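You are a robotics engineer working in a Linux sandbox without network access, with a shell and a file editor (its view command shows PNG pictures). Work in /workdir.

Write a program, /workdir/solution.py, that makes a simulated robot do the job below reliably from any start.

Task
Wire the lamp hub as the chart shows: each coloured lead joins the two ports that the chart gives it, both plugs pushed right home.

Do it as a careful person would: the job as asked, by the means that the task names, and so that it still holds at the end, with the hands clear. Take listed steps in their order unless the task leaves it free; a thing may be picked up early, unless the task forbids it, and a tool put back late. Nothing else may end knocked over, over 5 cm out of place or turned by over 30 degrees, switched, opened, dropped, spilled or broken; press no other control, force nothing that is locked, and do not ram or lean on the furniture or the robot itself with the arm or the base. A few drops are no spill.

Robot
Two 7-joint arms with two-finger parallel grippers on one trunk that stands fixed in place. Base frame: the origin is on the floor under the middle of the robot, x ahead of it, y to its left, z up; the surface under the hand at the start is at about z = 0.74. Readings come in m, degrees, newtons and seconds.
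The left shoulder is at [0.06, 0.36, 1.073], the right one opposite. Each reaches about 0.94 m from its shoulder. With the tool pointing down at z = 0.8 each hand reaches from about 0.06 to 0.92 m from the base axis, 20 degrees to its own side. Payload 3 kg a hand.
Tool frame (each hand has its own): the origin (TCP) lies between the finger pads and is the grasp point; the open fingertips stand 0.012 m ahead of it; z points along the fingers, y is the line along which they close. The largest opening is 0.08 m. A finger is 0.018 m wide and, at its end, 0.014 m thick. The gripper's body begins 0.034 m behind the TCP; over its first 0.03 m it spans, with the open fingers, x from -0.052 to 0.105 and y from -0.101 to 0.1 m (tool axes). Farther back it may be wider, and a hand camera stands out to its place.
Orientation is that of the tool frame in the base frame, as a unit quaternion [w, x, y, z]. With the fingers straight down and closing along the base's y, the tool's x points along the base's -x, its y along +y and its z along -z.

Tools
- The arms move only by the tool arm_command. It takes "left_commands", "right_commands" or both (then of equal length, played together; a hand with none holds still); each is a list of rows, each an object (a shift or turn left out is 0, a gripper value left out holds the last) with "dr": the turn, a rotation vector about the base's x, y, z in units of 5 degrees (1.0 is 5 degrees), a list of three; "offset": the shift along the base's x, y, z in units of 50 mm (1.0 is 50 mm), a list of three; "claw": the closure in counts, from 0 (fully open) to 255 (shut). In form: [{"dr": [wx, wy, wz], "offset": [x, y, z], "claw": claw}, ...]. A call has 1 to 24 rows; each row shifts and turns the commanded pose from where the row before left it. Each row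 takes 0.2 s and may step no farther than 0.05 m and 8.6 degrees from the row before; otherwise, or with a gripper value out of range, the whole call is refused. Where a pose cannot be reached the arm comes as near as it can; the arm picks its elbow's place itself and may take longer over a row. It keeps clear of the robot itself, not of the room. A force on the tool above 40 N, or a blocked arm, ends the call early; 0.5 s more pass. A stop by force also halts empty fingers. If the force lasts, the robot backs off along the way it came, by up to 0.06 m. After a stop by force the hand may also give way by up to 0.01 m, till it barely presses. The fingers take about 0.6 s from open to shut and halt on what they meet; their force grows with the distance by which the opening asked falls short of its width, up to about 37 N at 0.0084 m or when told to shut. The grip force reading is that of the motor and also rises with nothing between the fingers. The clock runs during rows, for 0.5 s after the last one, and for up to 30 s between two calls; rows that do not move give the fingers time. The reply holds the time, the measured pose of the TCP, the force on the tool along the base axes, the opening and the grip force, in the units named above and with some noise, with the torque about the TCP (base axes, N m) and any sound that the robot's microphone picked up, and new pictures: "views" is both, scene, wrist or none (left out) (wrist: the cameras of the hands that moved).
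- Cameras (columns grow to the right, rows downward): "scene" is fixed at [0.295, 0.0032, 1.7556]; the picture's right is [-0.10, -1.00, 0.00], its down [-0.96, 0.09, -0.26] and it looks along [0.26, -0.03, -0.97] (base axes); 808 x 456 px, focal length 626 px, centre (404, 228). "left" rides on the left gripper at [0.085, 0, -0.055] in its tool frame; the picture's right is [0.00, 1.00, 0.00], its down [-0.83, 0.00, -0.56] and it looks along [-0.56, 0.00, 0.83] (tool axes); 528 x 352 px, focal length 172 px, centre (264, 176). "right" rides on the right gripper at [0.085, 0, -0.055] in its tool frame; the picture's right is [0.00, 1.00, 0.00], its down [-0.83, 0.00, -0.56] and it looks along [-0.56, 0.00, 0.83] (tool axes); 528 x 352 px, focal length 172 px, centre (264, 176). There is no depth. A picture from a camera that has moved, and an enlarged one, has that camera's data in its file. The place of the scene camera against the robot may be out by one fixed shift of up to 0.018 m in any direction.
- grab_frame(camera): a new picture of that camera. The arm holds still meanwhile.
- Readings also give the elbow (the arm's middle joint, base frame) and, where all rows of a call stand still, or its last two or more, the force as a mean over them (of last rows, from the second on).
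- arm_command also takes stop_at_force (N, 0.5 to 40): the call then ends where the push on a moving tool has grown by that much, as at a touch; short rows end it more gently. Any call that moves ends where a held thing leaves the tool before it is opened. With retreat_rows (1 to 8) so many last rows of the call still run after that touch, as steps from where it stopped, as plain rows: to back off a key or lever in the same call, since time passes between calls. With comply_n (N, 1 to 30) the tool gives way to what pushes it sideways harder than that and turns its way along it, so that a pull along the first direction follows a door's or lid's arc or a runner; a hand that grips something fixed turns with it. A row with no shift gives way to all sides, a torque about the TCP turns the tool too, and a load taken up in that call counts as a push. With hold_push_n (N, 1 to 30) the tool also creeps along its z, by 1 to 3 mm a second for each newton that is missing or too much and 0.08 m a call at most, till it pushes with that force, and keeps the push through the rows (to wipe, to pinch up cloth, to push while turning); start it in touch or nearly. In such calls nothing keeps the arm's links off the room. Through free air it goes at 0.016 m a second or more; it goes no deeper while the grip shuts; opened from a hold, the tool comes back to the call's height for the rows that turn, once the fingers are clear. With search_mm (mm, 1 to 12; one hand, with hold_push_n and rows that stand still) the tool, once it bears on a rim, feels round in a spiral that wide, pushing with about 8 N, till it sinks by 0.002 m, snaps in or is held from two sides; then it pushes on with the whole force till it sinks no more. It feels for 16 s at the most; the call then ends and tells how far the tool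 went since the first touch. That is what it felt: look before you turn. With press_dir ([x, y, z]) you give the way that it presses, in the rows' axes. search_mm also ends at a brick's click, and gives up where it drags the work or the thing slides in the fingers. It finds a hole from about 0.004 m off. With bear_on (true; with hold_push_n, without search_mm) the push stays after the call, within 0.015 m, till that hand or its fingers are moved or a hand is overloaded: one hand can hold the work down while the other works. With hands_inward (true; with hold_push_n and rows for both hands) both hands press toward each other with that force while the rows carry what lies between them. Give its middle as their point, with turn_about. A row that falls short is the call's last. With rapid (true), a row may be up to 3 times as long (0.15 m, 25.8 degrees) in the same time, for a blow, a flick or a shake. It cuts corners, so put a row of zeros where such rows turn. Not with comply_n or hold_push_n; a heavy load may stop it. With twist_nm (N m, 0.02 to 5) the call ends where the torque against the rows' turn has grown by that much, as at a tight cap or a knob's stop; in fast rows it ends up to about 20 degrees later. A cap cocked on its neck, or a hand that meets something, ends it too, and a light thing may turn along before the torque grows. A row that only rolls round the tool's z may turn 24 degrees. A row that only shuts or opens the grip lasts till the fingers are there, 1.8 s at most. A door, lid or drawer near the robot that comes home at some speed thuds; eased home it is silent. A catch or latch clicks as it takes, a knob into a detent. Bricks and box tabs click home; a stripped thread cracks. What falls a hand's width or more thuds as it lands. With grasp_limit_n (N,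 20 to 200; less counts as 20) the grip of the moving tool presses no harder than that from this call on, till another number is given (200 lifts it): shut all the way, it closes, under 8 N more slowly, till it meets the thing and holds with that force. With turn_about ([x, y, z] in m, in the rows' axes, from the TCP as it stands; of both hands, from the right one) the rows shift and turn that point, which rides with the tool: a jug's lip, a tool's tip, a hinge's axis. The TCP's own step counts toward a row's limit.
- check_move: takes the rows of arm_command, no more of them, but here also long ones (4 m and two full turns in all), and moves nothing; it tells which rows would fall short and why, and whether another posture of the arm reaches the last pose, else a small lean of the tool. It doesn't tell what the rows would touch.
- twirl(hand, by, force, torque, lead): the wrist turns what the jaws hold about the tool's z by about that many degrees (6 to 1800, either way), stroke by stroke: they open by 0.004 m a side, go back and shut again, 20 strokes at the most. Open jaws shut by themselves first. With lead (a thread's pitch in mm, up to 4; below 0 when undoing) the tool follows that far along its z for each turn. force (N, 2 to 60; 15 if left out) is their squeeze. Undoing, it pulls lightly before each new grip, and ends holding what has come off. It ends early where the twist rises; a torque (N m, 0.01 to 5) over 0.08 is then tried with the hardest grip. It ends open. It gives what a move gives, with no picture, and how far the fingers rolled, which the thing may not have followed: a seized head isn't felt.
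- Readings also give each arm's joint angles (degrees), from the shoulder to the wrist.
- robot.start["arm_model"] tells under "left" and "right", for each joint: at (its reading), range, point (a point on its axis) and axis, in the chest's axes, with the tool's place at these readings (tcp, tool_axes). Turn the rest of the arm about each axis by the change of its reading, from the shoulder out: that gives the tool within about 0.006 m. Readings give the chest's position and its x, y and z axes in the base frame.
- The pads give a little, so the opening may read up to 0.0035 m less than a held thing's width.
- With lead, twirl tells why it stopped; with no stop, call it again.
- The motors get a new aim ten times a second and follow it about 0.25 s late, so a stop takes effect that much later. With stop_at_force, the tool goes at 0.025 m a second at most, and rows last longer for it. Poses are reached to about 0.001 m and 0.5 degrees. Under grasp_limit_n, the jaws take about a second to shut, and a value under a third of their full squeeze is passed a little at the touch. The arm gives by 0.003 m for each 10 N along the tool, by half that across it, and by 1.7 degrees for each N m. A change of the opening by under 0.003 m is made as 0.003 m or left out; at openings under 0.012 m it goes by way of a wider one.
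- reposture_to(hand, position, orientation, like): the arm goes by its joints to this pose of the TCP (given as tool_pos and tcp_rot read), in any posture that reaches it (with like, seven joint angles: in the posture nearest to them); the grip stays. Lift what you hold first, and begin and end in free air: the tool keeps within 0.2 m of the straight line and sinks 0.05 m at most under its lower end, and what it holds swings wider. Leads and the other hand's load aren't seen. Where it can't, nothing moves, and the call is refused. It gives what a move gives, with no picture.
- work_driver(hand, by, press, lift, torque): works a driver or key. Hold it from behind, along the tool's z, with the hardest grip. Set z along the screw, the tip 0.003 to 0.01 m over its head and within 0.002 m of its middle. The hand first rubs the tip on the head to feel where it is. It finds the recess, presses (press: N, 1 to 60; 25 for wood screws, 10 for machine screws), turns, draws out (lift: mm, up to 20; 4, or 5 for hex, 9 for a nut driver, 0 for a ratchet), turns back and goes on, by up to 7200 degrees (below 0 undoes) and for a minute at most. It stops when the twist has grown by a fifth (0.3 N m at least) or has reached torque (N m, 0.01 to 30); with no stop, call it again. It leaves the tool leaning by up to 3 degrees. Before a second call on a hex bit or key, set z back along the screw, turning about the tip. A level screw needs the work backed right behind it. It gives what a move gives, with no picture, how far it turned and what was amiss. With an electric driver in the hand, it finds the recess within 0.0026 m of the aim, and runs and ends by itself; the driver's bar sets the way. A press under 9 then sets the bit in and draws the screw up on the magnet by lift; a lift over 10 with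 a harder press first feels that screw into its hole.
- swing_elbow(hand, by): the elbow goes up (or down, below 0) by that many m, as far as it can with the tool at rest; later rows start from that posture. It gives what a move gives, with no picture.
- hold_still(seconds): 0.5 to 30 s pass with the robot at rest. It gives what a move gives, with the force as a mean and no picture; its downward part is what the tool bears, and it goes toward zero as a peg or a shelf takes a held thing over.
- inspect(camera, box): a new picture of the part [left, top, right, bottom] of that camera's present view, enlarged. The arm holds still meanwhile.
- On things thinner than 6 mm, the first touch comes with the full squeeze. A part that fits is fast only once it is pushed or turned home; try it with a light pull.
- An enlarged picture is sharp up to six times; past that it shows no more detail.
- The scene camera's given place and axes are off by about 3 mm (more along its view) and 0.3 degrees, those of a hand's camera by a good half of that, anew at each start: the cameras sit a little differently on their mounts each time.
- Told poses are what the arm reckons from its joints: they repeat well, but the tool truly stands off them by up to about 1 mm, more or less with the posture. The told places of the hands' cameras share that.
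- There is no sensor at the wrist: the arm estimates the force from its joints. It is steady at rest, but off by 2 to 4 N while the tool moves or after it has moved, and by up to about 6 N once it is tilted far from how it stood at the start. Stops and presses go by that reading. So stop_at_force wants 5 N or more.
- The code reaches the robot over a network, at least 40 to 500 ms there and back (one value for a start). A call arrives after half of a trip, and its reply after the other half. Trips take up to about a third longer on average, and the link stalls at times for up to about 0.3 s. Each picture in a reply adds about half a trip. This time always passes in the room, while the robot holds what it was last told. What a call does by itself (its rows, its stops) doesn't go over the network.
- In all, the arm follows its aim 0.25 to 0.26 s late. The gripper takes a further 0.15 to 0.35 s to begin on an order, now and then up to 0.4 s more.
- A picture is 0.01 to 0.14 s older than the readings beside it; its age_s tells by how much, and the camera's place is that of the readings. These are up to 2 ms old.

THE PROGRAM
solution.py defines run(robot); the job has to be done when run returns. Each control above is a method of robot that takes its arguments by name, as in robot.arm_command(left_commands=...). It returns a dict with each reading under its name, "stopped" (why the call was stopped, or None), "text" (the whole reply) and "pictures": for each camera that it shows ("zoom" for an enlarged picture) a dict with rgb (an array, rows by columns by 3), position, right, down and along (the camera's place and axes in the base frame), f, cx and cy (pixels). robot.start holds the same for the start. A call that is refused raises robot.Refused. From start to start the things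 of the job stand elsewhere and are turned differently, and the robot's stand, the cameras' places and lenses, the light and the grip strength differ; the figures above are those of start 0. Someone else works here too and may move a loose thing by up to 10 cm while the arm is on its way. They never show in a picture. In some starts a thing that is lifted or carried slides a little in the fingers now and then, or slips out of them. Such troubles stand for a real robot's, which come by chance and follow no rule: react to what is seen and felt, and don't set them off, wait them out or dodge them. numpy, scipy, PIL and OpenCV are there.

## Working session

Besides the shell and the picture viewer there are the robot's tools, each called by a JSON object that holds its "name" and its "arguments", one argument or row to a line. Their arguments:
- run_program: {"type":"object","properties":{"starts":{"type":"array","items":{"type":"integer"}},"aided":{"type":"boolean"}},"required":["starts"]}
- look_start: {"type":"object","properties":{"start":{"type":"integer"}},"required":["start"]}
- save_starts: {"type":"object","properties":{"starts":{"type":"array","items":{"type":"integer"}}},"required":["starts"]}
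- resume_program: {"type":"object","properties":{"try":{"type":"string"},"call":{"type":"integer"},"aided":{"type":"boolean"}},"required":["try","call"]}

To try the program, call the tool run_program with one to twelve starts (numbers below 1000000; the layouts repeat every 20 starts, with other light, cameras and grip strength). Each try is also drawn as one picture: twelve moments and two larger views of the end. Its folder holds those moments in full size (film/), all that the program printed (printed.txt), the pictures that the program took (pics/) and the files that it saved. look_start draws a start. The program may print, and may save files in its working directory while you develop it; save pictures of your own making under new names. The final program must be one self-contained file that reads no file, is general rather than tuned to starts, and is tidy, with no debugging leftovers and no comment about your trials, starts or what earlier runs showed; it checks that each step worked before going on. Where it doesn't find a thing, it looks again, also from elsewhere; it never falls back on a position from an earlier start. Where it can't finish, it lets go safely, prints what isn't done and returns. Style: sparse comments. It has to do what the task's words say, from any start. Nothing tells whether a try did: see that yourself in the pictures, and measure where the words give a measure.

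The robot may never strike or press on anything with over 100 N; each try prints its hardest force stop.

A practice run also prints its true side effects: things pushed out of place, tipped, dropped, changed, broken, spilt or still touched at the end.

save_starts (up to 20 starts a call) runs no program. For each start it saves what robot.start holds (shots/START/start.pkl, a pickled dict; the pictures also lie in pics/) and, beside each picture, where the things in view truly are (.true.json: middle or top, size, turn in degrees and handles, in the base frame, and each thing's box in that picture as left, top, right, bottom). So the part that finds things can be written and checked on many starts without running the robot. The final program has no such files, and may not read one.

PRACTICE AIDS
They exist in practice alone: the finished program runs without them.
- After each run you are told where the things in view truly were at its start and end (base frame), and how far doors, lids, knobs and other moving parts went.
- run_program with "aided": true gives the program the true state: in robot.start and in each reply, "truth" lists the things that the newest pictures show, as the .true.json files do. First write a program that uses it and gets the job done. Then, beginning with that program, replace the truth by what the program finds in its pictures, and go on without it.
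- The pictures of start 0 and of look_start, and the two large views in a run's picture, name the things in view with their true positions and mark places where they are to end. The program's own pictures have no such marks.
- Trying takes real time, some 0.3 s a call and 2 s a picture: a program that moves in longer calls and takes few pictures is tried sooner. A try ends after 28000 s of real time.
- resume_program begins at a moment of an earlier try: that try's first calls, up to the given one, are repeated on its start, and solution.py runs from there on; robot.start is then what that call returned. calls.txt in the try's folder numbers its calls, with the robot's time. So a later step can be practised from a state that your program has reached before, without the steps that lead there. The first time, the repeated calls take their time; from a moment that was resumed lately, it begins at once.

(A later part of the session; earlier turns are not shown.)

```bash
cd /workdir && for s in 100 101; do echo "=== $s"; grep -v '   >' runs/009_start$s/log.txt | cut -c1-260; done
```

```text
=== 100
[4 3] board plugs 20
[26 36] holes [10, 9] 14
[26 36] hub [ 0.6271 -0.0596  0.    ] 1.0268154869891486 apart [ 0.0039 -0.0012 -0.0025] [ 0.296   0.256   0.2161  0.1461  0.1062  0.0661  0.0259 -0.0143 -0.0546 -0.0948 -0.1647 -0.2046 -0.2696 -0.3097]
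[28 39] chart ['purple', 'yellow', 'orange', 'yellow', 'blue', 'purple', 'green', 'orange', 'white', 'red', 'blue', 'green', 'red', 'white']
[36 56] floor left [0.4922 0.1003 0.753 ] True 0.7503
[42 70] floor right [ 0.5122 -0.2314  0.753 ] True 0.7505
[43 72] loose red [((0.96), 22, 63, 2), ((0.96), -26, 63, 2), ((0.96), -28, 60, 1), ((0.96), 19, 60, 0), ((0.57), 24, 82, 171)]
[43 72] loose orange [((0.96), 196, 63, 2), ((0.96), 239, 60, 0), ((0.96), 192, 59, 0), ((0.74), 198, 119, -182), ((0.57), 199, 85, 164)]
[43 72] loose yellow [((0.96), -90, 62, 1), ((0.96), -138, 62, 1), ((0.92), -137, 63, 2), ((0.87), -89, 63, 1), ((0.58), -140, 81, -171)]
[43 72] loose green [((0.96), 133, 63, 2), ((0.96), 85, 62, 1), ((0.96), 130, 60, 1), ((0.96), 82, 60, 2), ((0.59), 87, 82, 172)]
[43 72] loose blue [((0.96), 350, 58, 0), ((0.96), 302, 59, 2), ((0.53), 352, 255, -164), ((0.51), 352, 79, 167)]
[43 72] loose purple [((0.96), -311, 62, 2), ((0.96), -359, 62, 3), ((0.59), -471, 27, 15), ((0.48), -462, 24, 37)]
[43 72] loose white [((0.96), -201, 61, 0), ((0.87), -249, 60, 0), ((0.67), -206, 58, -6), ((0.59), -253, 62, 7)]
[43 72] order ('yellow', 'white', 'red', 'green', 'orange', 'blue', 'purple')
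[48 81] loose yellow [((0.95), -90, 62, 0), ((0.95), -138, 62, 2), ((0.94), -88, 62, 1), ((0.87), -137, 63, 0), ((0.59), -87, 82, -184)]
[48 81] MOVE yellow end 0 left (52, 118) cost 8.0
[55 91] study yellow rough [ 0.567  -0.1506  0.7559  0.      0.    ] fit [ 0.5687 -0.1514  0.7567  0.7651 -1.2382]
[55 91] grasp Grasp(position=([ 0.5667, -0.1514,  0.763 ]), yaw=(0.7650504278445851), pitch=(0.0), opening=(0.021), kind='firm') cost 0.0 cord 13 d 0.060
[58 97] last look [-0.1793  0.0668 -0.0268  0.0544 -0.0104] share 0.93
[62 104] gripped 0.0101 Load(colour='yellow', middle=([-0.0026,  0.0001,  0.0058]), axis=([-1.    ,  0.0063,  0.0022]), kind='firm') z -0.0005
[72 131] loose yellow [((0.96), -136, 61, -15), ((0.95), 57, 123, 19), ((0.95), 54, 119, 20), ((0.91), -135, 62, -12), ((0.6), -61, 283, 118)]
[72 131] MOVE yellow end 1 left (-4, 160) cost 6.0
[79 141] study yellow rough [  0.5685  -0.1968   0.7559 -15.       0.    ] fit [  0.5702  -0.1974   0.7565 -15.6369  -0.9841]
[79 141] grasp Grasp(position=([ 0.5683, -0.1968,  0.763 ]), yaw=(-15.636878052888932), pitch=(0.0), opening=(0.021), kind='firm') cost 0.0 cord 13 d 0.059
[82 146] last look [-0.3511 -0.4307 -0.0249 -0.067  -0.0112] share 0.97
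[86 153] gripped 0.0097 Load(colour='yellow', middle=([-0.0016,  0.    ,  0.0059]), axis=([-1.    , -0.0013,  0.0061]), kind='firm') z -0.0006
[96 179] loose yellow [((0.97), 0, 164, 16), ((0.97), -4, 160, 18), ((0.97), 41, 140, 20), ((0.95), 38, 137, 22), ((0.77), 27, 331, 174)]
[96 179] MOVE yellow end 0 left port 1 cost 3.5
[104 190] study yellow rough [ 0.4862 -0.0213  0.7559 20.4     0.    ] fit [ 0.4907 -0.024   0.7561 20.4812 -1.5838]
[104 190] grasp Grasp(position=([ 0.4574, -0.0366,  0.763 ]), yaw=(20.410602782962997), pitch=(0.0), opening=(0.014000000000000002), kind='cord') cost 123.3 cord 13 d 0.136
[110 202] gripped 0.0034 Load(colour='yellow', middle=([-0.0361,  0.0002,  0.0075]), axis=([-1.    ,  0.0015, -0.0047]), kind='cord') z 0.0006
[110 202] drag [-49.5609 -48.6764  -0.    ]
[117 214] loose yellow [((0.97), -3, 192, 11), ((0.97), -6, 187, 16), ((0.96), -16, 171, 20), ((0.93), -19, 168, 21), ((0.74), -73, 291, -140)]
[117 214] MOVE yellow end 0 left port 1 cost 3.7
[124 224] study yellow rough [ 0.4357 -0.066   0.7559 10.6667  0.    ] fit [ 0.4406 -0.0683  0.757  14.0836 -3.7065]
[124 224] grasp Grasp(position=([ 0.3645, -0.085 ,  0.763 ]), yaw=(8.423922271327768), pitch=(0.0), opening=(0.014000000000000002), kind='cord') cost 263.0 cord 13 d 0.187
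[129 235] SETBACK the fingers met something beside the yellow plug
[135 243] loose yellow [((0.98), -6, 188, 14), ((0.98), -20, 168, 18), ((0.95), -16, 171, 20), ((0.9), -3, 192, 14), ((0.69), -8, 212, -157)]
[135 243] MOVE yellow end 0 left port 1 cost 3.7
[142 253] study yellow rough [ 0.4395 -0.069   0.7559 14.      0.    ] fit [ 0.4402 -0.0679  0.7574 13.6279 -3.6999]
[142 253] grasp Grasp(position=([ 0.3464, -0.0863,  0.763 ]), yaw=(42.09286056152706), pitch=(0.0), opening=(0.0274868340428206), kind='cord') cost 161.8 cord 13 d 0.187
[147 265] SETBACK the fingers met something beside the yellow plug
[153 274] loose yellow [((0.96), 0, 191, 11), ((0.96), -14, 171, 21), ((0.9), -6, 187, 15), ((0.86), -19, 168, 22), ((0.77), -22, 254, -164)]
[153 274] MOVE yellow end 0 right (270, 118) cost 5.0
[160 285] study yellow rough [ 0.4357 -0.063   0.7559 10.6667  0.    ] fit [ 0.437  -0.0671  0.7591 12.7161 -5.2332]
[160 285] grasp Grasp(position=([ 0.3964, -0.0769,  0.7632]), yaw=(13.138005729955864), pitch=(0.0), opening=(0.014000000000000002), kind='cord') cost 201.4 cord 12 d 0.190
[166 297] gripped 0.0034 Load(colour='yellow', middle=([-0.0422,  0.0005,  0.0043]), axis=([-0.9956, -0.0072,  0.0938]), kind='cord') z 0.0001
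[166 297] drag [-46.3033  29.4203  -0.    ]
[173 310] loose yellow [((0.98), 37, 233, 22), ((0.98), -13, 173, 23), ((0.98), -18, 169, 24), ((0.65), -59, 274, -152), ((0.63), -42, 230, -152)]
[173 310] MOVE yellow end 0 right (46, 118) cost 4.9
[180 323] study yellow rough [ 0.3932 -0.0267  0.7559 22.2222  0.    ] fit [ 0.3903 -0.0248  0.7592 21.6064 -5.4212]
[180 323] grasp Grasp(position=([ 0.3357, -0.0488,  0.7632]), yaw=(25.15817186141669), pitch=(0.0), opening=(0.014000000000000002), kind='cord') cost 68.6 cord 13 d 0.236
[186 335] gripped 0.0034 Load(colour='yellow', middle=([-0.0604, -0.0017,  0.0051]), axis=([-0.9928, -0.0643,  0.101 ]), kind='cord') z 0.0008
[186 335] drag [ -3.0268 -44.9462  -0.    ]
[193 347] loose yellow [((0.98), -16, 177, 32), ((0.98), -21, 174, 31), ((0.97), 9, 244, 32), ((0.92), 14, 248, 32), ((0.8), -86, 275, -146)]
[193 347] MOVE yellow end 0 right (48, 118) cost 4.9
[200 359] study yellow rough [ 0.383  -0.0545  0.7559 32.      0.    ] fit [ 0.3801 -0.0533  0.7595 31.1725 -4.9121]
[200 359] grasp Grasp(position=([ 0.3453, -0.0763,  0.7632]), yaw=(27.430911349789938), pitch=(0.0), opening=(0.016569045314717517), kind='cord') cost 119.6 cord 14 d 0.247
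[206 371] gripped 0.0034 Load(colour='yellow', middle=([-0.0424,  0.004 ,  0.0032]), axis=([-0.9942,  0.0625,  0.0874]), kind='cord') z -0.0007
[206 371] drag [ 52.214 -79.578  -0.   ]
[213 384] loose yellow [((0.98), -41, 186, 58), ((0.87), -73, 189, 18), ((0.83), -44, 183, 61), ((0.72), -80, 185, 35), ((0.69), -62, 191, -108)]
[213 384] MOVE yellow end 0 right (216, 180) cost 5.5
[220 395] study yellow rough [ 0.4423 -0.1038  0.7559 58.      0.    ] fit [ 0.4431 -0.1054  0.7587 59.1087 -2.6256]
[220 395] grasp Grasp(position=([ 0.4421, -0.1071,  0.7632]), yaw=(51.10874104324711), pitch=(0.0), opening=(0.023637838322347844), kind='firm') cost 199.2 cord 14 d 0.185
[223 402] last look [ 0.2844 -1.374  -0.0281  0.4604 -0.0099] share 0.87
[228 411] gripped 0.0097 Load(colour='yellow', middle=([-0.0015,  0.0005,  0.0075]), axis=([-0.9886,  0.1503,  0.0002]), kind='barrel') z 0.0031
[238 446] loose yellow [((0.98), -30, 195, -64), ((0.98), 217, 176, 48), ((0.94), -37, 190, -60), ((0.76), 90, 277, -139), ((0.65), 80, 273, 140)]
[238 446] MOVE yellow end 1 left port 3 cost 2.8
[245 456] study yellow rough [  0.4329  -0.0927   0.7559 -64.       0.    ] fit [  0.4388  -0.0988   0.7565 -61.0586  -4.7838]
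[245 456] grasp Grasp(position=([ 0.4379, -0.097 ,  0.763 ]), yaw=(-61.058635406106276), pitch=(0.0), opening=(0.021), kind='firm') cost 0.0 cord 14 d 0.189
[248 462] last look [-0.4858 -1.2393 -0.0112 -0.2055 -0.0046] share 0.97
[252 469] gripped 0.0101 Load(colour='yellow', middle=([-0.0019,  0.0005,  0.006 ]), axis=([-0.9964, -0.0106,  0.0842]), kind='firm') z -0.0006
[258 494] holding at -0.1646615637868686 [ 0.6511 -0.2246  0.8284] [-4.5 -3.8 25.9]
[260 496] in hand [-0.2362  0.4781  0.0528 -0.1842  1.2701] share 1.00  w 0.0101
[262 500] entered gap 4.2 force [-4.5 -0.5  0.2] 
[267 505] push left 3 3.7/7 2.8/9 2.4/9 0.6/8 -0.4/8 heard: snap F [-8.4  1.2  1.8] helper [-3.8, -4.0, 25.8] w 0.0101
[272 511] seated left 3 yellow gap -0.26 aside -0.23 score 1.87 share 1.00 snapped
[277 517] loose yellow [((0.98), 217, 157, 108), ((0.76), 203, 39, -156), ((0.62), 127, 24, -4), ((0.52), 78, 132, 68), ((0.51), 114, 130, 34)]
[277 517] MOVE yellow end 0 left port 1 cost 1.3
[278 521] TIME UP
=== 101
[4 3] board plugs 18
[26 31] holes [10, 9] 14
[26 31] hub [0.6764 0.0197 0.    ] -0.3171145540038658 apart [-0.0012 -0.002   0.0023] [ 0.2957  0.2557  0.2157  0.1456  0.1057  0.0653  0.0257 -0.0143 -0.0542 -0.0943 -0.1641 -0.2041 -0.2692 -0.3092]
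[28 34] chart ['purple', 'yellow', 'orange', 'yellow', 'blue', 'purple', 'green', 'orange', 'white', 'red', 'blue', 'green', 'red', 'white']
[36 50] floor left [0.5593 0.1811 0.753 ] True 0.7505
[42 64] floor right [ 0.5575 -0.1509  0.753 ] True 0.7507
[43 64] loose red [((0.96), -30, 63, -1), ((0.96), 18, 63, -1), ((0.96), 19, 63, -1), ((0.96), -28, 63, 2), ((0.56), 19, 260, -164)]
[43 64] loose orange [((0.96), 190, 63, -1), ((0.96), 238, 62, 0), ((0.95), 191, 62, 0), ((0.76), 240, 62, -5), ((0.53), 192, 83, 170)]
[43 64] loose yellow [((0.95), -140, 64, 0), ((0.95), -92, 64, 0), ((0.94), -90, 64, 0), ((0.92), -137, 65, 0), ((0.59), -139, 82, -172)]
[43 64] loose green [((0.96), 128, 64, 0), ((0.96), 81, 63, 0), ((0.96), 82, 62, 1), ((0.96), 129, 62, 0), ((0.55), 127, 84, -168)]
[43 64] loose blue [((0.96), 300, 62, -1), ((0.95), 348, 62, 0), ((0.55), 302, 83, 168), ((0.51), 339, 268, -136)]
[43 64] loose purple [((0.96), -355, 65, -2), ((0.96), -307, 65, 0)]
[43 64] loose white [((0.92), -248, 64, 0), ((0.88), -200, 60, 0), ((0.72), -207, 58, -4)]
[43 64] order ('yellow', 'white', 'red', 'green', 'orange', 'blue', 'purple')
[48 72] loose yellow [((0.96), -139, 64, 2), ((0.95), -137, 65, 0), ((0.95), -91, 64, 0), ((0.95), -90, 64, 0), ((0.62), -93, 82, -172)]
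[48 72] MOVE yellow end 0 left (105, 192) cost 7.8
[55 81] study yellow rough [ 0.6122 -0.0713  0.7561  0.      0.    ] fit [ 0.6142 -0.0713  0.7552 -0.5925 -1.1813]
[55 81] grasp Grasp(position=([ 0.6122, -0.0713,  0.7632]), yaw=(-0.592491788578883), pitch=(0.0), opening=(0.021), kind='firm') cost 0.0 cord 12 d 0.062
[58 86] last look [-0.3775  0.1167 -0.0186  0.0218 -0.011 ] share 0.93
[62 93] gripped 0.0096 Load(colour='yellow', middle=([-0.0022, -0.0007,  0.0075]), axis=([-1.    , -0.002 ,  0.0002]), kind='firm') z -0.0003
[72 122] loose yellow [((0.97), 105, 190, 36), ((0.96), -137, 65, -24), ((0.96), 104, 190, 39), ((0.92), -134, 65, -24), ((0.61), -67, 294, -72)]
[72 122] MOVE yellow end 1 left (51, 118) cost 4.5
[79 132] study yellow rough [  0.611   -0.1165   0.7561 -24.       0.    ] fit [  0.613   -0.1162   0.7552 -24.7147   0.4549]
[79 132] grasp Grasp(position=([ 0.6112, -0.1154,  0.7632]), yaw=(-24.71468726036892), pitch=(0.0), opening=(0.021), kind='firm') cost 0.0 cord 14 d 0.063
[82 136] last look [-0.4727  0.1303 -0.033  -0.0667 -0.0135] share 1.00
[86 143] gripped 0.0096 Load(colour='yellow', middle=([-0.0017, -0.0003,  0.0071]), axis=([-1.    , -0.0012,  0.0065]), kind='firm') z -0.0009
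[96 170] loose yellow [((0.97), 105, 189, 39), ((0.95), 47, 118, 24), ((0.95), 48, 118, 23), ((0.93), 105, 190, 43), ((0.6), -73, 294, -48)]
[96 170] MOVE yellow end 0 left port 1 cost 2.9
[103 179] study yellow rough [ 0.4876  0.1258  0.7561 39.2     0.    ] fit [ 0.4881  0.1261  0.7554 41.0045 -1.8203]
[103 179] grasp Grasp(position=([0.4866, 0.1248, 0.7632]), yaw=(41.00451596061973), pitch=(0.0), opening=(0.021), kind='firm') cost 0.5 cord 14 d 0.189
[106 183] last look [ 0.3629  0.3581 -0.0259 -0.1867 -0.0083] share 0.87
[110 190] gripped 0.0096 Load(colour='yellow', middle=([-0.0015,  0.0004,  0.0069]), axis=([-1.    , -0.0089,  0.0013]), kind='firm') z -0.0010
[116 215] holding at -0.01427834749003993 [0.6982 0.0067 0.8287] [-7.8 -5.4 25.4]
[118 217] in hand [ 0.3537 -0.992   0.004  -0.0898 -0.9278] share 1.00  w 0.0096
[120 221] entered gap 5.1 force [ 2.6  1.4 -0.3] 
[128 228] push left 1 5.1/2 5.0/5 4.8/7 3.9/10 3.1/13 2.0/12 1.2/13 -0.1/13 heard: snap F [-13.1   4.6   6.1] helper [-5.9, -4.7, 24.7] w 0.0096
[133 234] seated left 1 yellow gap -0.78 aside 0.06 score 1.87 share 0.80 snapped
[138 241] loose yellow [((0.97), 50, 123, -19), ((0.93), 51, 122, -22), ((0.64), 173, 251, 72), ((0.6), 255, 36, 7), ((0.59), 156, 257, -108)]
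[138 241] MOVE yellow end 1 left port 3 cost 1.4
[145 251] study yellow rough [  0.5538   0.0708   0.7561 -19.       0.    ] fit [  0.5559   0.0701   0.7554 -19.5515   0.2739]
[145 251] grasp Grasp(position=([0.5545, 0.072 , 0.7632]), yaw=(-19.551520056356765), pitch=(0.0), opening=(0.0185), kind='firm') cost 1.3 cord 14 d 0.121
[148 256] last look [-0.4436  0.4021 -0.0359  0.0201 -0.0108] share 0.93
[152 262] gripped 0.0096 Load(colour='yellow', middle=([-0.0022, -0.0029,  0.007 ]), axis=([-1.    ,  0.0029, -0.0018]), kind='firm') z -0.0008
[158 282] holding at -0.1640674509008231 [ 0.6982 -0.1446  0.8285] [-6.4 -4.3 24.2]
[160 284] in hand [-0.103  -0.2626 -0.4631 -0.176  -0.1402] share 1.00  w 0.0096
[162 288] entered gap 11.6 force [-1.2  1.   0.8] 
[165 290] in hand [ 0.007   0.1899 -0.2094 -0.1409 -0.1282] share 1.00  w 0.0096
[167 294] entered gap 4.7 force [-3.1  0.6  1.1] 
[175 301] push left 3 4.7/7 4.4/9 3.8/11 3.5/13 3.2/15 2.4/18 2.3/19 -1.5/14 heard: snap F [-14.2   3.9   4.4] helper [-4.6, -4.3, 25.1] w 0.0096
[180 307] seated left 3 yellow gap -1.68 aside 0.53 score 1.63 share 1.00 snapped
[180 307] hub shifted [ 0.0017 -0.      0.    ]
[185 313] loose white [((0.92), -200, 64, 0), ((0.86), -248, 63, 0), ((0.72), -206, 54, -3)]
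[185 313] MOVE white end 1 right port 13 cost 2.4
[192 322] study white rough [ 0.6135 -0.228   0.7561  0.      0.    ] fit [ 0.6146 -0.2268  0.7525 -0.4338  0.2505]
[192 322] grasp Grasp(position=([ 0.6126, -0.2267,  0.7634]), yaw=(-0.4338368978859819), pitch=(0.0), opening=(0.021), kind='firm') cost 0.0 cord 12 d 0.062
[195 326] last look [-0.4138 -0.1459 -0.0069  0.1033 -0.0044] share 0.87
[199 333] gripped 0.0096 Load(colour='white', middle=([-0.0025, -0.0008,  0.012 ]), axis=([-1.    ,  0.0082, -0.0039]), kind='firm') z 0.0010
[205 352] holding at -0.05422353889886653 [ 0.7011 -0.0361  0.8283] [-8.4  6.1 24. ]
[207 354] in hand [ 0.4332 -0.2146  0.3657  0.0407  0.6348] share 0.43  w 0.0096
[209 357] entered gap 4.8 force [-5.7 -0.4  1.3] 
[211 359] push right 13 3.1/7 1.7/7 heard: snap F [-7.  -0.9  1.2] helper [-7.6, 5.9, 25.1] w 0.0096
[216 365] seated right 13 white gap 1.23 aside 0.52 score 1.83 share 1.00 snapped
[221 372] loose white [((0.92), -199, 65, 0), ((0.72), -204, 62, -4), ((0.6), -316, 26, 4)]
[221 372] MOVE white end 0 right port 8 cost 1.3
[228 380] study white rough [ 0.6125 -0.179   0.7561  0.      0.    ] fit [ 0.6153 -0.1777  0.7531 -0.983  -1.3598]
[228 380] grasp Grasp(position=([ 0.6133, -0.1777,  0.7634]), yaw=(-0.9829705944829072), pitch=(0.0), opening=(0.021), kind='firm') cost 0.0 cord 12 d 0.062
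[231 384] last look [-0.4316 -0.3366 -0.0157 -0.1044 -0.0079] share 0.87
[235 391] gripped 0.0096 Load(colour='white', middle=([-0.0016,  0.0003,  0.0117]), axis=([-1.    ,  0.009 ,  0.0001]), kind='firm') z 0.0014
[241 414] holding at 0.215651409556461 [0.7013 0.236  0.8286] [-10.1   3.9  24.5]
[243 416] in hand [ 0.6263 -0.0513 -0.443   0.0166  0.092 ] share 0.94  w 0.0096
[245 419] entered gap 6.3 force [-1.9 -3.5  1.9] 
[253 427] push right 8 6.2/4 6.3/7 5.8/10 5.1/13 5.0/14 4.3/15 2.0/14 0.3/13 heard: snap F [-13.2  -5.5   6.3] helper [-9.6, 3.9, 25.5] w 0.0096
[258 432] seated right 8 white gap -1.09 aside 0.13 score 2.00 share 1.00 snapped
[263 438] loose red [((0.96), 19, 65, 0), ((0.96), -29, 64, 1), ((0.96), -28, 64, -1), ((0.96), 19, 64, -1), ((0.55), 21, 83, 170)]
[263 438] MOVE red end 1 left (-159, 118) cost 3.8
[270 447] study red rough [ 0.6137 -0.0088  0.7561  1.3333  0.    ] fit [ 0.6154 -0.0092  0.7551 -0.3928 -0.9921]
[270 447] grasp Grasp(position=([ 0.6134, -0.0091,  0.7632]), yaw=(-0.39284262921876234), pitch=(0.0), opening=(0.021), kind='firm') cost 0.0 cord 13 d 0.063
[273 452] last look [ 0.0087  0.0035 -0.02    0.1789 -0.0112] share 0.93
[277 459] gripped 0.0092 Load(colour='red', middle=([-0.0018, -0.001 ,  0.0087]), axis=([-1.    ,  0.0063,  0.0002]), kind='firm') z 0.0007
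[287 484] loose red [((0.97), -161, 119, -13), ((0.97), -157, 119, -17), ((0.96), 17, 64, 11), ((0.96), 17, 64, 12), ((0.74), -107, 251, -44)]
[287 484] MOVE red end 0 right port 9 cost 2.6
[294 494] study red rough [ 0.6145  0.0367  0.7561 10.6667  0.    ] fit [ 0.617   0.0395  0.7534 11.7778 -2.0125]
[294 494] grasp Grasp(position=([0.615 , 0.0391, 0.7634]), yaw=(11.777814177830749), pitch=(0.0), opening=(0.021), kind='firm') cost 0.0 cord 13 d 0.061
[297 498] last look [-0.9972  0.2086 -0.0314 -0.1218 -0.0101] share 0.93
[301 504] gripped 0.0096 Load(colour='red', middle=([-0.0019,  0.0001,  0.0095]), axis=([-1.    , -0.0029,  0.0028]), kind='firm') z -0.0005
[305 520] TIME UP
```

```bash
cd /workdir && for s in 102 103; do echo "=== $s"; grep -v '   >' runs/009_start$s/log.txt | grep -v 'loose' | cut -c1-260; done
```

```text
=== 102
[4 3] board plugs 17
[26 28] holes [10, 9] 14
[26 28] hub [0.578  0.0762 0.    ] 0.3476610594994078 apart [ 0.0031 -0.0002 -0.0016] [ 0.2958  0.2558  0.2158  0.1457  0.1055  0.0653  0.0256 -0.0144 -0.0542 -0.0942 -0.1641 -0.2041 -0.2692 -0.3094]
[28 31] chart ['purple', 'yellow', 'orange', 'yellow', 'blue', 'purple', 'green', 'orange', 'white', 'red', 'blue', 'green', 'red', 'white']
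[36 45] floor left [0.459 0.236 0.753] True 0.7504
[42 58] floor right [ 0.461 -0.094  0.753] True 0.7504
[43 59] order ('yellow', 'white', 'red', 'green', 'orange', 'blue', 'purple')
[48 65] MOVE yellow end 0 left (51, 118) cost 7.7
[55 73] study yellow rough [ 0.514  -0.014   0.7559  0.      0.    ] fit [ 0.5187 -0.0148  0.754   0.6254 -1.2474]
[55 73] grasp Grasp(position=([ 0.5167, -0.0149,  0.7631]), yaw=(0.6254087826987131), pitch=(0.0), opening=(0.021), kind='firm') cost 0.0 cord 13 d 0.060
[58 76] last look [-0.3696  0.2433 -0.0228 -0.1695 -0.0113] share 0.93
[62 82] gripped 0.0097 Load(colour='yellow', middle=([-0.0018,  0.0003,  0.0086]), axis=([-1.    , -0.002 ,  0.0002]), kind='firm') z -0.0005
[72 108] MOVE yellow end 1 left (-5, 170) cost 6.0
[79 116] study yellow rough [  0.5185  -0.059    0.7559 -16.       0.    ] fit [  0.5202  -0.0613   0.7536 -14.422   -1.0278]
[79 116] grasp Grasp(position=([ 0.5182, -0.0608,  0.7631]), yaw=(-14.422014091528553), pitch=(0.0), opening=(0.021), kind='firm') cost 0.0 cord 13 d 0.059
[82 120] last look [-0.1939 -0.3412 -0.0203 -0.2396 -0.0106] share 0.97
[86 126] gripped 0.0101 Load(colour='yellow', middle=([-0.0023, -0.0004,  0.0084]), axis=([-0.9999, -0.0092,  0.0042]), kind='firm') z -0.0011
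[96 151] MOVE yellow end 0 left port 1 cost 3.5
[103 159] study yellow rough [ 0.4403  0.109   0.7559 21.      0.    ] fit [ 0.4444  0.1094  0.7548 22.3204 -5.2709]
[103 159] grasp Grasp(position=([0.3623, 0.0738, 0.7631]), yaw=(19.51407578240864), pitch=(0.0), opening=(0.014000000000000002), kind='cord') cost 38.5 cord 14 d 0.133
[109 170] gripped 0.0027 Load(colour='yellow', middle=([-0.0886,  0.0063,  0.0071]), axis=([-0.995 ,  0.0497,  0.086 ]), kind='cord') z -0.0007
[109 170] drag [-36.734   16.2615  -0.    ]
[116 180] MOVE yellow end 0 left port 1 cost 3.5
[123 188] study yellow rough [ 0.4083  0.1128  0.7559 17.      0.    ] fit [ 0.4128  0.1126  0.7542 16.6513 -3.1695]
[123 188] grasp Grasp(position=([0.3162, 0.0791, 0.7631]), yaw=(-121.88347764000332), pitch=(0.0), opening=(0.0274868340428206), kind='cord') cost 97.2 cord 14 d 0.165
[128 200] SETBACK the fingers met something beside the yellow plug
[134 211] MOVE yellow end 0 left port 1 cost 3.5
[141 220] study yellow rough [ 0.409   0.113   0.7559 16.      0.    ] fit [ 0.4129  0.1129  0.7539 16.9517 -2.8552]
[141 220] grasp Grasp(position=([0.3733, 0.1   , 0.7631]), yaw=(-2.913276256652921), pitch=(0.0), opening=(0.021586611035743157), kind='cord') cost 115.8 cord 14 d 0.165
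[148 230] gripped 0.0031 Load(colour='yellow', middle=([-0.039 ,  0.0145,  0.0085]), axis=([-0.9415,  0.3371,  0.    ]), kind='cord') z -0.0006
[148 230] drag [-30.8635 -43.4559  -0.    ]
[155 243] MOVE yellow end 0 left port 1 cost 3.8
[162 252] study yellow rough [ 0.4235  0.0645  0.7559 26.      0.    ] fit [ 0.4266  0.0636  0.755  25.9927 -4.7008]
[162 252] grasp Grasp(position=([0.3586, 0.0272, 0.7631]), yaw=(43.7332530241471), pitch=(0.0), opening=(0.01896419018540054), kind='cord') cost 97.7 cord 14 d 0.151
[168 263] gripped 0.0035 Load(colour='yellow', middle=([-0.0742, -0.0213,  0.0084]), axis=([-0.9496, -0.3035,  0.0784]), kind='cord') z 0.0006
[168 263] drag [-30.2705 -59.8352  -0.    ]
[175 276] MOVE yellow end 0 right (161, 118) cost 6.0
[182 284] study yellow rough [0.3864 0.0726 0.7559 8.8    0.    ] fit [ 0.3842  0.0729  0.7549  8.8627 -1.0617]
[182 284] grasp Grasp(position=([0.3483, 0.0667, 0.7631]), yaw=(10.202684219314762), pitch=(0.0), opening=(0.014000000000000002), kind='cord') cost 29.0 cord 12 d 0.194
[188 295] gripped 0.0027 Load(colour='yellow', middle=([-0.0364,  0.0006,  0.0076]), axis=([-0.9998, -0.0216, -0.0003]), kind='cord') z -0.0005
[188 295] drag [ 1.4876 42.693  -0.    ]
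[195 305] MOVE yellow end 0 right (161, 118) cost 5.9
[202 312] study yellow rough [ 0.3873  0.1137  0.7559 10.6667  0.    ] fit [ 0.3865  0.1138  0.7547 10.879  -0.2111]
[202 312] grasp Grasp(position=([0.3845, 0.1134, 0.7631]), yaw=(10.879004882016972), pitch=(0.0), opening=(0.021), kind='firm') cost 0.0 cord 12 d 0.191
[205 316] last look [ 0.2716  0.3624 -0.0192  0.1565 -0.0132] share 1.00
[209 322] gripped 0.0097 Load(colour='yellow', middle=([-0.0017, -0.0008,  0.0077]), axis=([-1.    ,  0.0022,  0.0002]), kind='firm') z -0.0008
[219 349] MOVE yellow end 1 left (43, 142) cost 4.2
[226 360] study yellow rough [0.3861 0.0226 0.7559 4.5714 0.    ] fit [ 0.3851  0.0229  0.7549  2.9875 -3.5952]
[226 360] grasp Grasp(position=([0.315 , 0.0453, 0.7631]), yaw=(-29.288662105425374), pitch=(0.0), opening=(0.016569045314717517), kind='cord') cost 36.9 cord 14 d 0.193
[231 369] SETBACK the fingers met something beside the yellow plug
[237 377] MOVE yellow end 1 right (45, 140) cost 4.1
[244 386] study yellow rough [  0.3837   0.024    0.7559 -26.6667   0.    ] fit [  0.3845   0.0229   0.7556 -24.7571  -2.2192]
[244 386] grasp Grasp(position=([0.3827, 0.0237, 0.7631]), yaw=(-46.757090177344026), pitch=(0.0), opening=(0.029136354234486243), kind='firm') cost 8.1 cord 14 d 0.194
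[247 391] last look [-0.1719 -0.0893 -0.025  -0.4151 -0.0117] share 0.97
[251 397] gripped 0.0101 Load(colour='yellow', middle=([-0.0019,  0.0008,  0.007 ]), axis=([-0.9304,  0.3664,  0.0022]), kind='firm') z -0.0005
[261 421] MOVE yellow end 0 left port 1 cost 3.0
[268 428] study yellow rough [ 0.46    0.2347  0.7559 18.6667  0.    ] fit [ 0.4604  0.2343  0.754  17.5652 -0.6791]
[268 428] grasp Grasp(position=([0.4613, 0.2346, 0.7631]), yaw=(17.565238431218177), pitch=(0.0), opening=(0.021), kind='firm') cost 10.0 cord 13 d 0.117
[271 433] last look [ 0.3128  1.218  -0.0215  0.0507 -0.0129] share 0.97
[276 440] gripped 0.0094 Load(colour='yellow', middle=([0.0006, 0.    , 0.0112]), axis=([-1.    ,  0.0002, -0.0024]), kind='barrel') z 0.0020
[286 459] MOVE yellow end 1 left port 3 cost 3.0
[293 466] study yellow rough [  0.4375   0.122    0.7559 -10.       0.    ] fit [ 0.4409  0.1204  0.7539 -9.7408 -1.7443]
[293 466] grasp Grasp(position=([0.439 , 0.1208, 0.7631]), yaw=(-9.740845109548701), pitch=(0.0), opening=(0.021), kind='firm') cost 0.0 cord 13 d 0.137
[296 470] last look [-0.3974 -0.3056 -0.0261 -0.0371 -0.0115] share 0.97
[300 476] gripped 0.0097 Load(colour='yellow', middle=([-0.0022, -0.0003,  0.0082]), axis=([-1.    , -0.0004,  0.0022]), kind='firm') z -0.0009
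[306 496] holding at -0.1641193644604454 [ 0.6002 -0.0856  0.828 ] [-2.8 -3.2 24.5]
[308 498] in hand [-0.0293 -1.1357 -0.5163  0.2667  0.3756] share 1.00  w 0.0101
[310 501] entered gap 5.4 force [1.1 0.2 0. ] 
[329 516] push left 3 5.4/2 5.4/5 5.4/7 4.6/11 4.4/13 4.2/14 3.7/17 3.5/17 3.2/21 2.6/23 1.6/23 1.0/24 -0.7/24 -1.5/24 -3.1/22 -4.1/23 -4.2/25 -4.4/28 -4.7/31  F [-31.3   2.5   6.6] helper [0.0, -2.2, 25.1] w 0.0097
[332 520] TIME UP
=== 103
[4 3] board plugs 19
[26 32] holes [10, 9] 14
[26 32] hub [ 0.5761 -0.0752  0.    ] 0.5343862665238066 apart [-0.0001 -0.0018 -0.0037] [ 0.2957  0.2557  0.2157  0.1455  0.1054  0.0652  0.0255 -0.0144 -0.0542 -0.0939 -0.164  -0.2039 -0.269  -0.3092]
[28 35] chart ['purple', 'yellow', 'orange', 'yellow', 'blue', 'purple', 'green', 'orange', 'white', 'red', 'blue', 'green', 'red', 'white']
[36 50] floor left [0.4556 0.1925 0.753 ] True 0.7508
[42 62] floor right [ 0.4597 -0.2475  0.753 ] True 0.7502
[43 64] order ('yellow', 'white', 'red', 'green', 'orange', 'blue', 'purple')
[48 71] MOVE yellow end 1 left port 3 cost 8.5
[55 79] study yellow rough [ 0.5185 -0.211   0.756   0.      0.    ] fit [ 0.5171 -0.2145  0.7551  0.7522 -2.0028]
[55 79] grasp Grasp(position=([ 0.5151, -0.2146,  0.7635]), yaw=(0.7521974759739578), pitch=(0.0), opening=(0.021), kind='firm') cost 0.0 cord 12 d 0.060
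[58 84] last look [-0.3076 -0.1226 -0.0067 -0.3154 -0.0109] share 0.93
[62 90] gripped 0.0097 Load(colour='yellow', middle=([-0.0023,  0.0005,  0.0078]), axis=([-1.    , -0.0004,  0.0002]), kind='firm') z -0.0006
[68 116] holding at -0.16399140989836594 [ 0.5994 -0.2377  0.8283] [-2.9  0.  24.2]
[70 118] in hand [-0.4253  0.6774  1.2507  0.0135  0.0958] share 1.00  w 0.0097
[72 121] entered gap 4.3 force [-7.8  2.3  1.7] 
[78 126] push left 3 4.0/9 3.6/10 2.8/12 2.3/13 1.1/12 -0.4/13 heard: snap F [-12.7   2.3   1.9] helper [-1.3, 0.4, 23.3] w 0.0097
[83 132] seated left 3 yellow gap 0.25 aside 0.47 score 1.70 share 1.00 snapped
[88 137] MOVE yellow end 0 left port 1 cost 1.4
[95 145] study yellow rough [  0.5165  -0.153    0.756  -36.       0.    ] fit [  0.5169  -0.152    0.7553 -37.9684   3.6516]
[95 145] grasp Grasp(position=([ 0.5149, -0.1506,  0.764 ]), yaw=(-22.96841740364283), pitch=(3.6515819392094175), opening=(0.02621112344827112), kind='firm') cost 2.8 cord 14 d 0.060
[98 149] last look [ 0.0452 -0.2566 -0.0209  0.9902 -0.0088] share 0.83
[102 157] gripped 0.0099 Load(colour='yellow', middle=([-0.002 ,  0.0002,  0.0082]), axis=([-0.9703, -0.2418, -0.0061]), kind='firm') z -0.0005
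[108 186] holding at -0.014417335007929534 [ 0.5973 -0.0911  0.8285] [-1.3 -4.5 25.2]
[110 188] in hand [ 27.4551  -0.0925 -15.5435   0.071    1.8954] share 0.67 SLID w 0.0099
[112 191] entered gap 12.6 force [-1.1 -1.5  0.7] 
[115 193] in hand [ 1.323   0.8484  0.4951 -0.1955 -3.0633] share 0.92 SLID w 0.0099
[117 197] entered gap 4.9 force [ 1.3 -0.6 -0.6] 
[133 211] push left 1 4.9/3 4.9/5 4.7/8 3.8/11 3.1/13 2.9/14 2.4/16 2.0/18 1.8/19 0.5/19 -0.0/21 -1.4/22 -2.8/23 -4.2/23 -4.3/22 -6.0/22  F [-21.8   1.9   1.5] helper [0.8, -3.4, 24.2] w 0.0101
[138 216] seated left 1 yellow gap -0.30 aside 0.28 score 1.90 share 1.00 
[147 227] push left 1 -0.8/3 -0.8/7 -0.9/9 -0.9/13 -1.0/15 -1.6/17 heard: snap F [-17.4   3.6   4.7] helper [0.9, -3.3, 24.1] w 0.0099
[152 231] seated left 1 yellow gap -0.50 aside 0.43 score 1.70 share 1.00 snapped
[157 238] MOVE white end 1 right port 13 cost 2.4
[164 246] study white rough [ 0.5205 -0.325   0.756   0.      0.    ] fit [ 0.5178 -0.323   0.7588  0.5071  1.2603]
[164 246] grasp Grasp(position=([ 0.5158, -0.323 ,  0.7629]), yaw=(0.5071128984744178), pitch=(0.0), opening=(0.021), kind='firm') cost 0.0 cord 12 d 0.061
[167 250] last look [-0.0652 -0.3612  0.0026  0.067  -0.0055] share 0.90
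[171 256] gripped 0.0099 Load(colour='white', middle=([-0.0023, -0.0005,  0.0037]), axis=([-1.    , -0.004 ,  0.0041]), kind='firm') z -0.0004
[177 276] holding at -0.05416090327710323 [ 0.599  -0.1289  0.8292] [-7.2  6.7 24.9]
[179 277] in hand [-0.8777  2.1868  0.6834 -0.1624  0.3816] share 0.57  w 0.0099
[181 280] entered gap 12.6 force [-1.9 -0.4  2.4] 
[184 282] in hand [-1.0266  2.4239  0.7808 -0.1254  0.429 ] share 0.67  w 0.0099
[186 286] entered gap 7.2 force [ 2.4 -0.4 -2.1] 
[197 295] push right 13 7.2/2 6.8/5 5.5/6 4.6/9 4.3/10 3.7/13 3.5/14 2.5/17 2.2/18 0.9/18 -0.3/18 heard: snap F [-18.    2.3   2. ] helper [-5.3, 4.5, 25.2] w 0.0099
[202 301] seated right 13 white gap 0.25 aside -0.51 score 2.00 share 1.00 snapped
[207 308] MOVE white end 0 right port 8 cost 1.3
[214 316] study white rough [ 0.5205 -0.275   0.756   0.      0.    ] fit [ 0.5178 -0.2745  0.7592 -0.0782  0.7422]
[214 316] grasp Grasp(position=([ 0.5158, -0.2745,  0.7629]), yaw=(-0.07822378598262958), pitch=(0.0), opening=(0.021), kind='firm') cost 0.0 cord 12 d 0.060
[217 319] last look [ 0.0012 -0.0802 -0.0065  0.1027 -0.0085] share 0.90
[221 326] gripped 0.0097 Load(colour='white', middle=([-0.0015,  0.0031,  0.0035]), axis=([-1.    ,  0.0024,  0.0002]), kind='firm') z -0.0002
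[227 348] holding at 0.2156624696519217 [0.597  0.1413 0.8289] [-7.1  1.6 25.1]
[229 350] in hand [ 0.0476 -0.1887 -0.1053 -0.046   2.6911] share 0.62  w 0.0097
[231 353] entered gap 6.1 force [ 4.   1.8 -0.3] 
[243 363] push right 8 6.1/1 6.0/4 5.0/6 4.3/6 3.9/8 3.2/11 2.2/14 2.0/14 1.5/17 0.1/16 -0.8/16 -2.3/16 heard: snap F [-15.7  -4.    2.9] helper [-6.0, 1.6, 24.3] w 0.0097
[248 368] seated right 8 white gap -2.34 aside -0.79 score 2.00 share 1.00 snapped
[248 368] hub shifted [ 0.0023  0.     -0.    ]
[253 375] MOVE red end 1 left (-159, 118) cost 3.9
[260 383] study red rough [ 0.5153 -0.1064  0.756   0.5714  0.    ] fit [ 0.5165 -0.1049  0.7564  0.4482 -0.7565]
[260 383] grasp Grasp(position=([ 0.5145, -0.105 ,  0.7635]), yaw=(0.4481549584136246), pitch=(0.0), opening=(0.021), kind='firm') cost 0.0 cord 13 d 0.062
[263 388] last look [-0.3465 -0.2633 -0.0263 -0.0784 -0.0127] share 1.00
[267 394] gripped 0.0095 Load(colour='red', middle=([-0.0026,  0.0009,  0.0077]), axis=([-1.    ,  0.0025, -0.0018]), kind='firm') z 0.0008
[277 419] MOVE red end 0 right port 9 cost 2.6
[284 431] study red rough [ 0.52   -0.0523  0.756  13.3333  0.    ] fit [ 0.5166 -0.0568  0.7596 12.2308 -0.2273]
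[284 431] grasp Grasp(position=([ 0.5146, -0.0572,  0.7629]), yaw=(12.230811524853493), pitch=(0.0), opening=(0.021), kind='firm') cost 0.0 cord 12 d 0.062
[287 434] last look [-0.1612  0.2355 -0.0294  0.3292 -0.0128] share 0.97
[291 441] gripped 0.0095 Load(colour='red', middle=([-0.0021,  0.0028,  0.0042]), axis=([-1.    ,  0.0089, -0.002 ]), kind='firm') z 0.0009
[297 462] holding at 0.2156624696519217 [0.5988 0.1422 0.829 ] [-7.1  5.4 24.2]
[299 464] in hand [-0.8939  0.0175  0.268   0.3034 -0.1716] share 1.00  w 0.0095
[301 467] entered gap 4.6 force [-5.3 -1.   1. ] 
[306 472] push right 9 3.4/8 2.1/8 0.7/9 0.7/9 -0.9/9 heard: snap F [-9.2 -2.5  2.5] helper [-6.0, 4.9, 23.6] w 0.0095
[311 476] seated right 9 red gap -0.98 aside -0.61 score 1.60 share 1.00 snapped
[316 483] MOVE red end 1 right port 12 cost 1.2
[323 491] study red rough [  0.4636  -0.2403   0.756  -13.7143   0.    ] fit [  0.4646  -0.2358   0.7598 -16.6674  -3.7696]
[323 491] grasp Grasp(position=([ 0.4627, -0.2352,  0.7629]), yaw=(-16.66744700471517), pitch=(0.0), opening=(0.021), kind='firm') cost 0.0 cord 13 d 0.115
[326 495] last look [ 0.2773 -0.4526 -0.0278 -0.3023 -0.0141] share 0.97
[330 502] gripped 0.0099 Load(colour='red', middle=([-0.002 ,  0.0026,  0.004 ]), axis=([-0.9978, -0.0051,  0.0657]), kind='firm') z 0.0009
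[335 522] TIME UP
```

```bash
cd /workdir && awk -F'[][ ]' '$2>=305 && $2<=332' runs/009_start102/log.txt | cut -c1-220; echo; awk -F'[][ ]' '$2>=108 && $2<=152' runs/009_start103/log.txt | cut -c1-220
```

```text
[305 495]    > right {'stop_at_force': 7} at [ 0.6003 -0.0865  0.8283] F [-0.2 -0.8  1.2] w 0.0101 STOP ['stopped in row 11 (right hand): the force on the tool passed its limit at 40 N (the readings are from after the st
[306 496]    > right {'hold_push_n': 25, 'press_dir': [0, 0, -1], 'bear_on': True} at [ 0.6002 -0.0856  0.828 ] F [-2.8 -3.2 24.5] w 0.0  
[306 496] holding at -0.1641193644604454 [ 0.6002 -0.0856  0.828 ] [-2.8 -3.2 24.5]
[307 498]    > left {'stop_at_force': 12} at [0.5384 0.2224 0.7909] F [-0.4  0.3  2.3] w 0.0101  
[308 498] in hand [-0.0293 -1.1357 -0.5163  0.2667  0.3756] share 1.00  w 0.0101
[309 499]    > left {'stop_at_force': 12} at [0.5387 0.2238 0.7913] F [-0.9 -0.6  1.1] w 0.0101  
[310 501]    > left {'stop_at_force': 8} at [0.5573 0.2234 0.7923] F [1.1 0.2 0. ] w 0.0101 STOP ["stopped in row 8 (left hand): the force on the tool changed by as much as was asked; the commanded pose now lies on the r
[310 501] entered gap 5.4 force [1.1 0.2 0. ] 
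[311 502]    > left  at [0.5573 0.2233 0.7922] F [-2.2  2.5  3.3] w 0.0101  
[312 503]    > left  at [0.5573 0.2233 0.7922] F [-4.7  2.3  4.1] w 0.0101  
[313 504]    > left  at [0.5573 0.2233 0.7923] F [-7.4  2.   4.9] w 0.0101  
[314 504]    > left  at [0.5581 0.2232 0.7924] F [-11.3   3.3   6.1] w 0.0101  
[315 505]    > left  at [0.5584 0.2231 0.7924] F [-12.6   3.3   6.6] w 0.0101  
[316 506]    > left  at [0.5586 0.2232 0.7924] F [-14.3   2.6   5.4] w 0.0101  
[317 507]    > left  at [0.5591 0.2232 0.7919] F [-17.    2.3   7.6] w 0.0101  
[318 508]    > left  at [0.5593 0.2233 0.7919] F [-17.3   2.2   6.3] w 0.0101  
[319 508]    > left  at [0.5596 0.2233 0.7918] F [-20.8   1.9   7.5] w 0.0101  
[320 509]    > left  at [0.5602 0.2232 0.7916] F [-22.7   3.1   7.4] w 0.0101  
[321 510]    > left  at [0.5613 0.2231 0.7911] F [-23.4   3.    7.2] w 0.0101  
[322 511]    > left  at [0.5619 0.2232 0.7912] F [-24.3   2.8   5.9] w 0.0101  
[323 512]    > left  at [0.5636 0.2235 0.7906] F [-24.3   2.6   6.1] w 0.0101  
[324 512]    > left  at [0.5644 0.2232 0.7905] F [-24.4   2.3   5.8] w 0.0101  
[325 513]    > left  at [0.566  0.2233 0.7902] F [-22.5   1.9   4.9] w 0.0097  
[326 514]    > left  at [0.5669 0.2232 0.7902] F [-22.8   2.2   4.2] w 0.0097  
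[327 515]    > left  at [0.567  0.2232 0.7902] F [-25.5   2.3   4.9] w 0.0097  
[328 516]    > left  at [0.5672 0.2231 0.7901] F [-28.    2.7   6.6] w 0.0097  
[329 516]    > left  at [0.5674 0.2232 0.7901] F [-31.3   2.5   6.6] w 0.0097  
[329 516] push left 3 5.4/2 5.4/5 5.4/7 4.6/11 4.4/13 4.2/14 3.7/17 3.5/17 3.2/21 2.6/23 1.6/23 1.0/24 -0.7/24 -1.5/24 -3.1/22 -4.1/23 -4.2/25 -4.4/28 -4.7/31  F [-31.3   2.5   6.6] helper [0.0, -2.2, 25.1] w 0.0097
[330 517]    > left  at [0.5674 0.2232 0.7904] F [ 3.7  2.  -4.5] w 0.0097  
[331 519]    > left  at [0.5669 0.223  0.7908] F [-1.5  0.3  1.3] w 0.0199  
[332 520]    > left  at [0.5656 0.2229 0.8455] F [-0.7  0.3 -0.1] w 0.0199  
[332 520] TIME UP

[108 186]    > right {'hold_push_n': 25, 'press_dir': [0, 0, -1], 'bear_on': True} at [ 0.5973 -0.0911  0.8285] F [-1.3 -4.5 25.2] w 0.0  
[108 186] holding at -0.014417335007929534 [ 0.5973 -0.0911  0.8285] [-1.3 -4.5 25.2]
[109 188]    > left {'stop_at_force': 12} at [0.5346 0.178  0.7948] F [-1.8  0.  -0.2] w 0.0099  
[110 188] in hand [ 27.4551  -0.0925 -15.5435   0.071    1.8954] share 0.67 SLID w 0.0099
[111 189]    > left {'stop_at_force': 12} at [0.5343 0.1779 0.7951] F [-1.7 -0.1 -0.1] w 0.0099  
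[112 191]    > left {'stop_at_force': 8} at [0.5458 0.1792 0.7949] F [-1.1 -1.5  0.7] w 0.0099 STOP ["stopped in row 7 (left hand): the force on the tool changed by as much as was asked; the commanded pose now lies on th
[112 191] entered gap 12.6 force [-1.1 -1.5  0.7] 
[113 192]    > left  at [0.5386 0.1796 0.7948] F [ 0.  -1.   0.7] w 0.0099  
[114 193]    > left {'stop_at_force': 12} at [0.5348 0.1789 0.7939] F [ 0.  -1.6  0. ] w 0.0099  
[115 193] in hand [ 1.323   0.8484  0.4951 -0.1955 -3.0633] share 0.92 SLID w 0.0099
[116 194]    > left {'stop_at_force': 12} at [0.5333 0.1777 0.7935] F [-0.7 -0.3  0.6] w 0.0099  
[117 197]    > left {'stop_at_force': 8} at [0.5518 0.1789 0.7937] F [ 1.3 -0.6 -0.6] w 0.0099 STOP ["stopped in row 8 (left hand): the force on the tool changed by as much as was asked; the commanded pose now lies on th
[117 197] entered gap 4.9 force [ 1.3 -0.6 -0.6] 
[118 198]    > left  at [0.5518 0.1788 0.7936] F [-3.5  1.3  3. ] w 0.0099  
[119 199]    > left  at [0.5518 0.1788 0.7937] F [-5.4  1.   1.6] w 0.0099  
[120 199]    > left  at [0.552  0.1789 0.7936] F [-8.3  0.9  4.5] w 0.0099  
[121 200]    > left  at [0.5529 0.1789 0.794 ] F [-10.6   1.9   2.9] w 0.0099  
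[122 201]    > left  at [0.5536 0.1789 0.7934] F [-13.    1.8   5. ] w 0.0099  
[123 202]    > left  at [0.5538 0.1789 0.7934] F [-13.8   1.9   4.2] w 0.0099  
[124 203]    > left  at [0.5543 0.1788 0.7933] F [-16.2   1.2   4.5] w 0.0099  
[125 204]    > left  at [0.5548 0.1789 0.7929] F [-17.9   2.1   4.9] w 0.0099  
[126 205]    > left  at [0.555  0.1789 0.7929] F [-18.9   2.1   4.2] w 0.0099  
[127 205]    > left  at [0.5563 0.179  0.7926] F [-18.6   1.3   4.4] w 0.0101  
[128 206]    > left  at [0.5568 0.179  0.7925] F [-21.4   1.8   5.4] w 0.0101  
[129 207]    > left  at [0.5582 0.1789 0.7921] F [-22.5   2.6   4.6] w 0.0101  
[130 208]    > left  at [0.5596 0.1788 0.792 ] F [-22.8   3.6   3.7] w 0.0101  
[131 209]    > left  at [0.561  0.179  0.7914] F [-23.3   3.9   4.1] w 0.0101  
[132 210]    > left  at [0.5611 0.179  0.7915] F [-22.2   2.    1.6] w 0.0101  
[133 211]    > left  at [0.5628 0.179  0.7915] F [-21.8   1.9   1.5] w 0.0101  
[133 211] push left 1 4.9/3 4.9/5 4.7/8 3.8/11 3.1/13 2.9/14 2.4/16 2.0/18 1.8/19 0.5/19 -0.0/21 -1.4/22 -2.8/23 -4.2/23 -4.3/22 -6.0/22  F [-21.8   1.9   1.5] helper [0.8, -3.4, 24.2] w 0.0101
[134 212]    > left  at [0.5628 0.1791 0.7916] F [-0.4  1.4 -6.4] w 0.0101  
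[135 214]    > left  at [0.5624 0.179  0.7919] F [-1.7 -0.7 -0.1] w 0.0199  
[136 215]    > left  at [0.5622 0.1789 0.8453] F [-0.7  0.5 -0.4] w 0.0199  
[137 216]    > left  at [0.6084 0.1805 0.8507] F [-1.2  1.2 -0.4] w 0.0199  
[138 216] seated left 1 yellow gap -0.30 aside 0.28 score 1.90 share 1.00 
[139 218]    > left  at [0.5576 0.1784 0.8434] F [-1.1  0.3 -0.7] w 0.0199  
[140 220]    > left {'stop_at_force': 9} at [0.5572 0.178  0.7929] F [-0.8 -0.9  0.1] w 0.0199  
[141 222]    > left  at [0.5577 0.1789 0.7933] F [-0.8  1.7 -0.3] w 0.0099  
[142 222]    > left  at [0.5577 0.1789 0.7933] F [-3.   2.  -0.1] w 0.0099  
[143 223]    > left  at [0.5577 0.1789 0.7934] F [-6.8  3.6  1.5] w 0.0099  
[144 224]    > left  at [0.5578 0.1789 0.7934] F [-9.3  3.1  2.2] w 0.0099  
[145 225]    > left  at [0.5578 0.1788 0.7934] F [-12.9   4.7   3.6] w 0.0099  
[146 226]    > left  at [0.5579 0.1788 0.7934] F [-15.4   4.2   4.2] w 0.0099  
[147 227]    > left  at [0.5585 0.1789 0.7935] F [-17.4   3.6   4.7] w 0.0099  ['heard: snap']
[147 227] push left 1 -0.8/3 -0.8/7 -0.9/9 -0.9/13 -1.0/15 -1.6/17 heard: snap F [-17.4   3.6   4.7] helper [0.9, -3.3, 24.1] w 0.0099
[148 228]    > left  at [0.5584 0.1789 0.7934] F [-0.8  2.2 -0.2] w 0.0099  
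[149 228]    > left  at [0.5588 0.178  0.7937] F [-0.9 -0.4 -0.9] w 0.0198  
[150 230]    > left  at [0.5578 0.1774 0.845 ] F [-1.5  1.2  0. ] w 0.0198  
[151 231]    > left  at [0.6091 0.1808 0.8511] F [-0.8 -0.1  0.8] w 0.0198  
[152 231] seated left 1 yellow gap -0.50 aside 0.43 score 1.70 share 1.00 snapped
```

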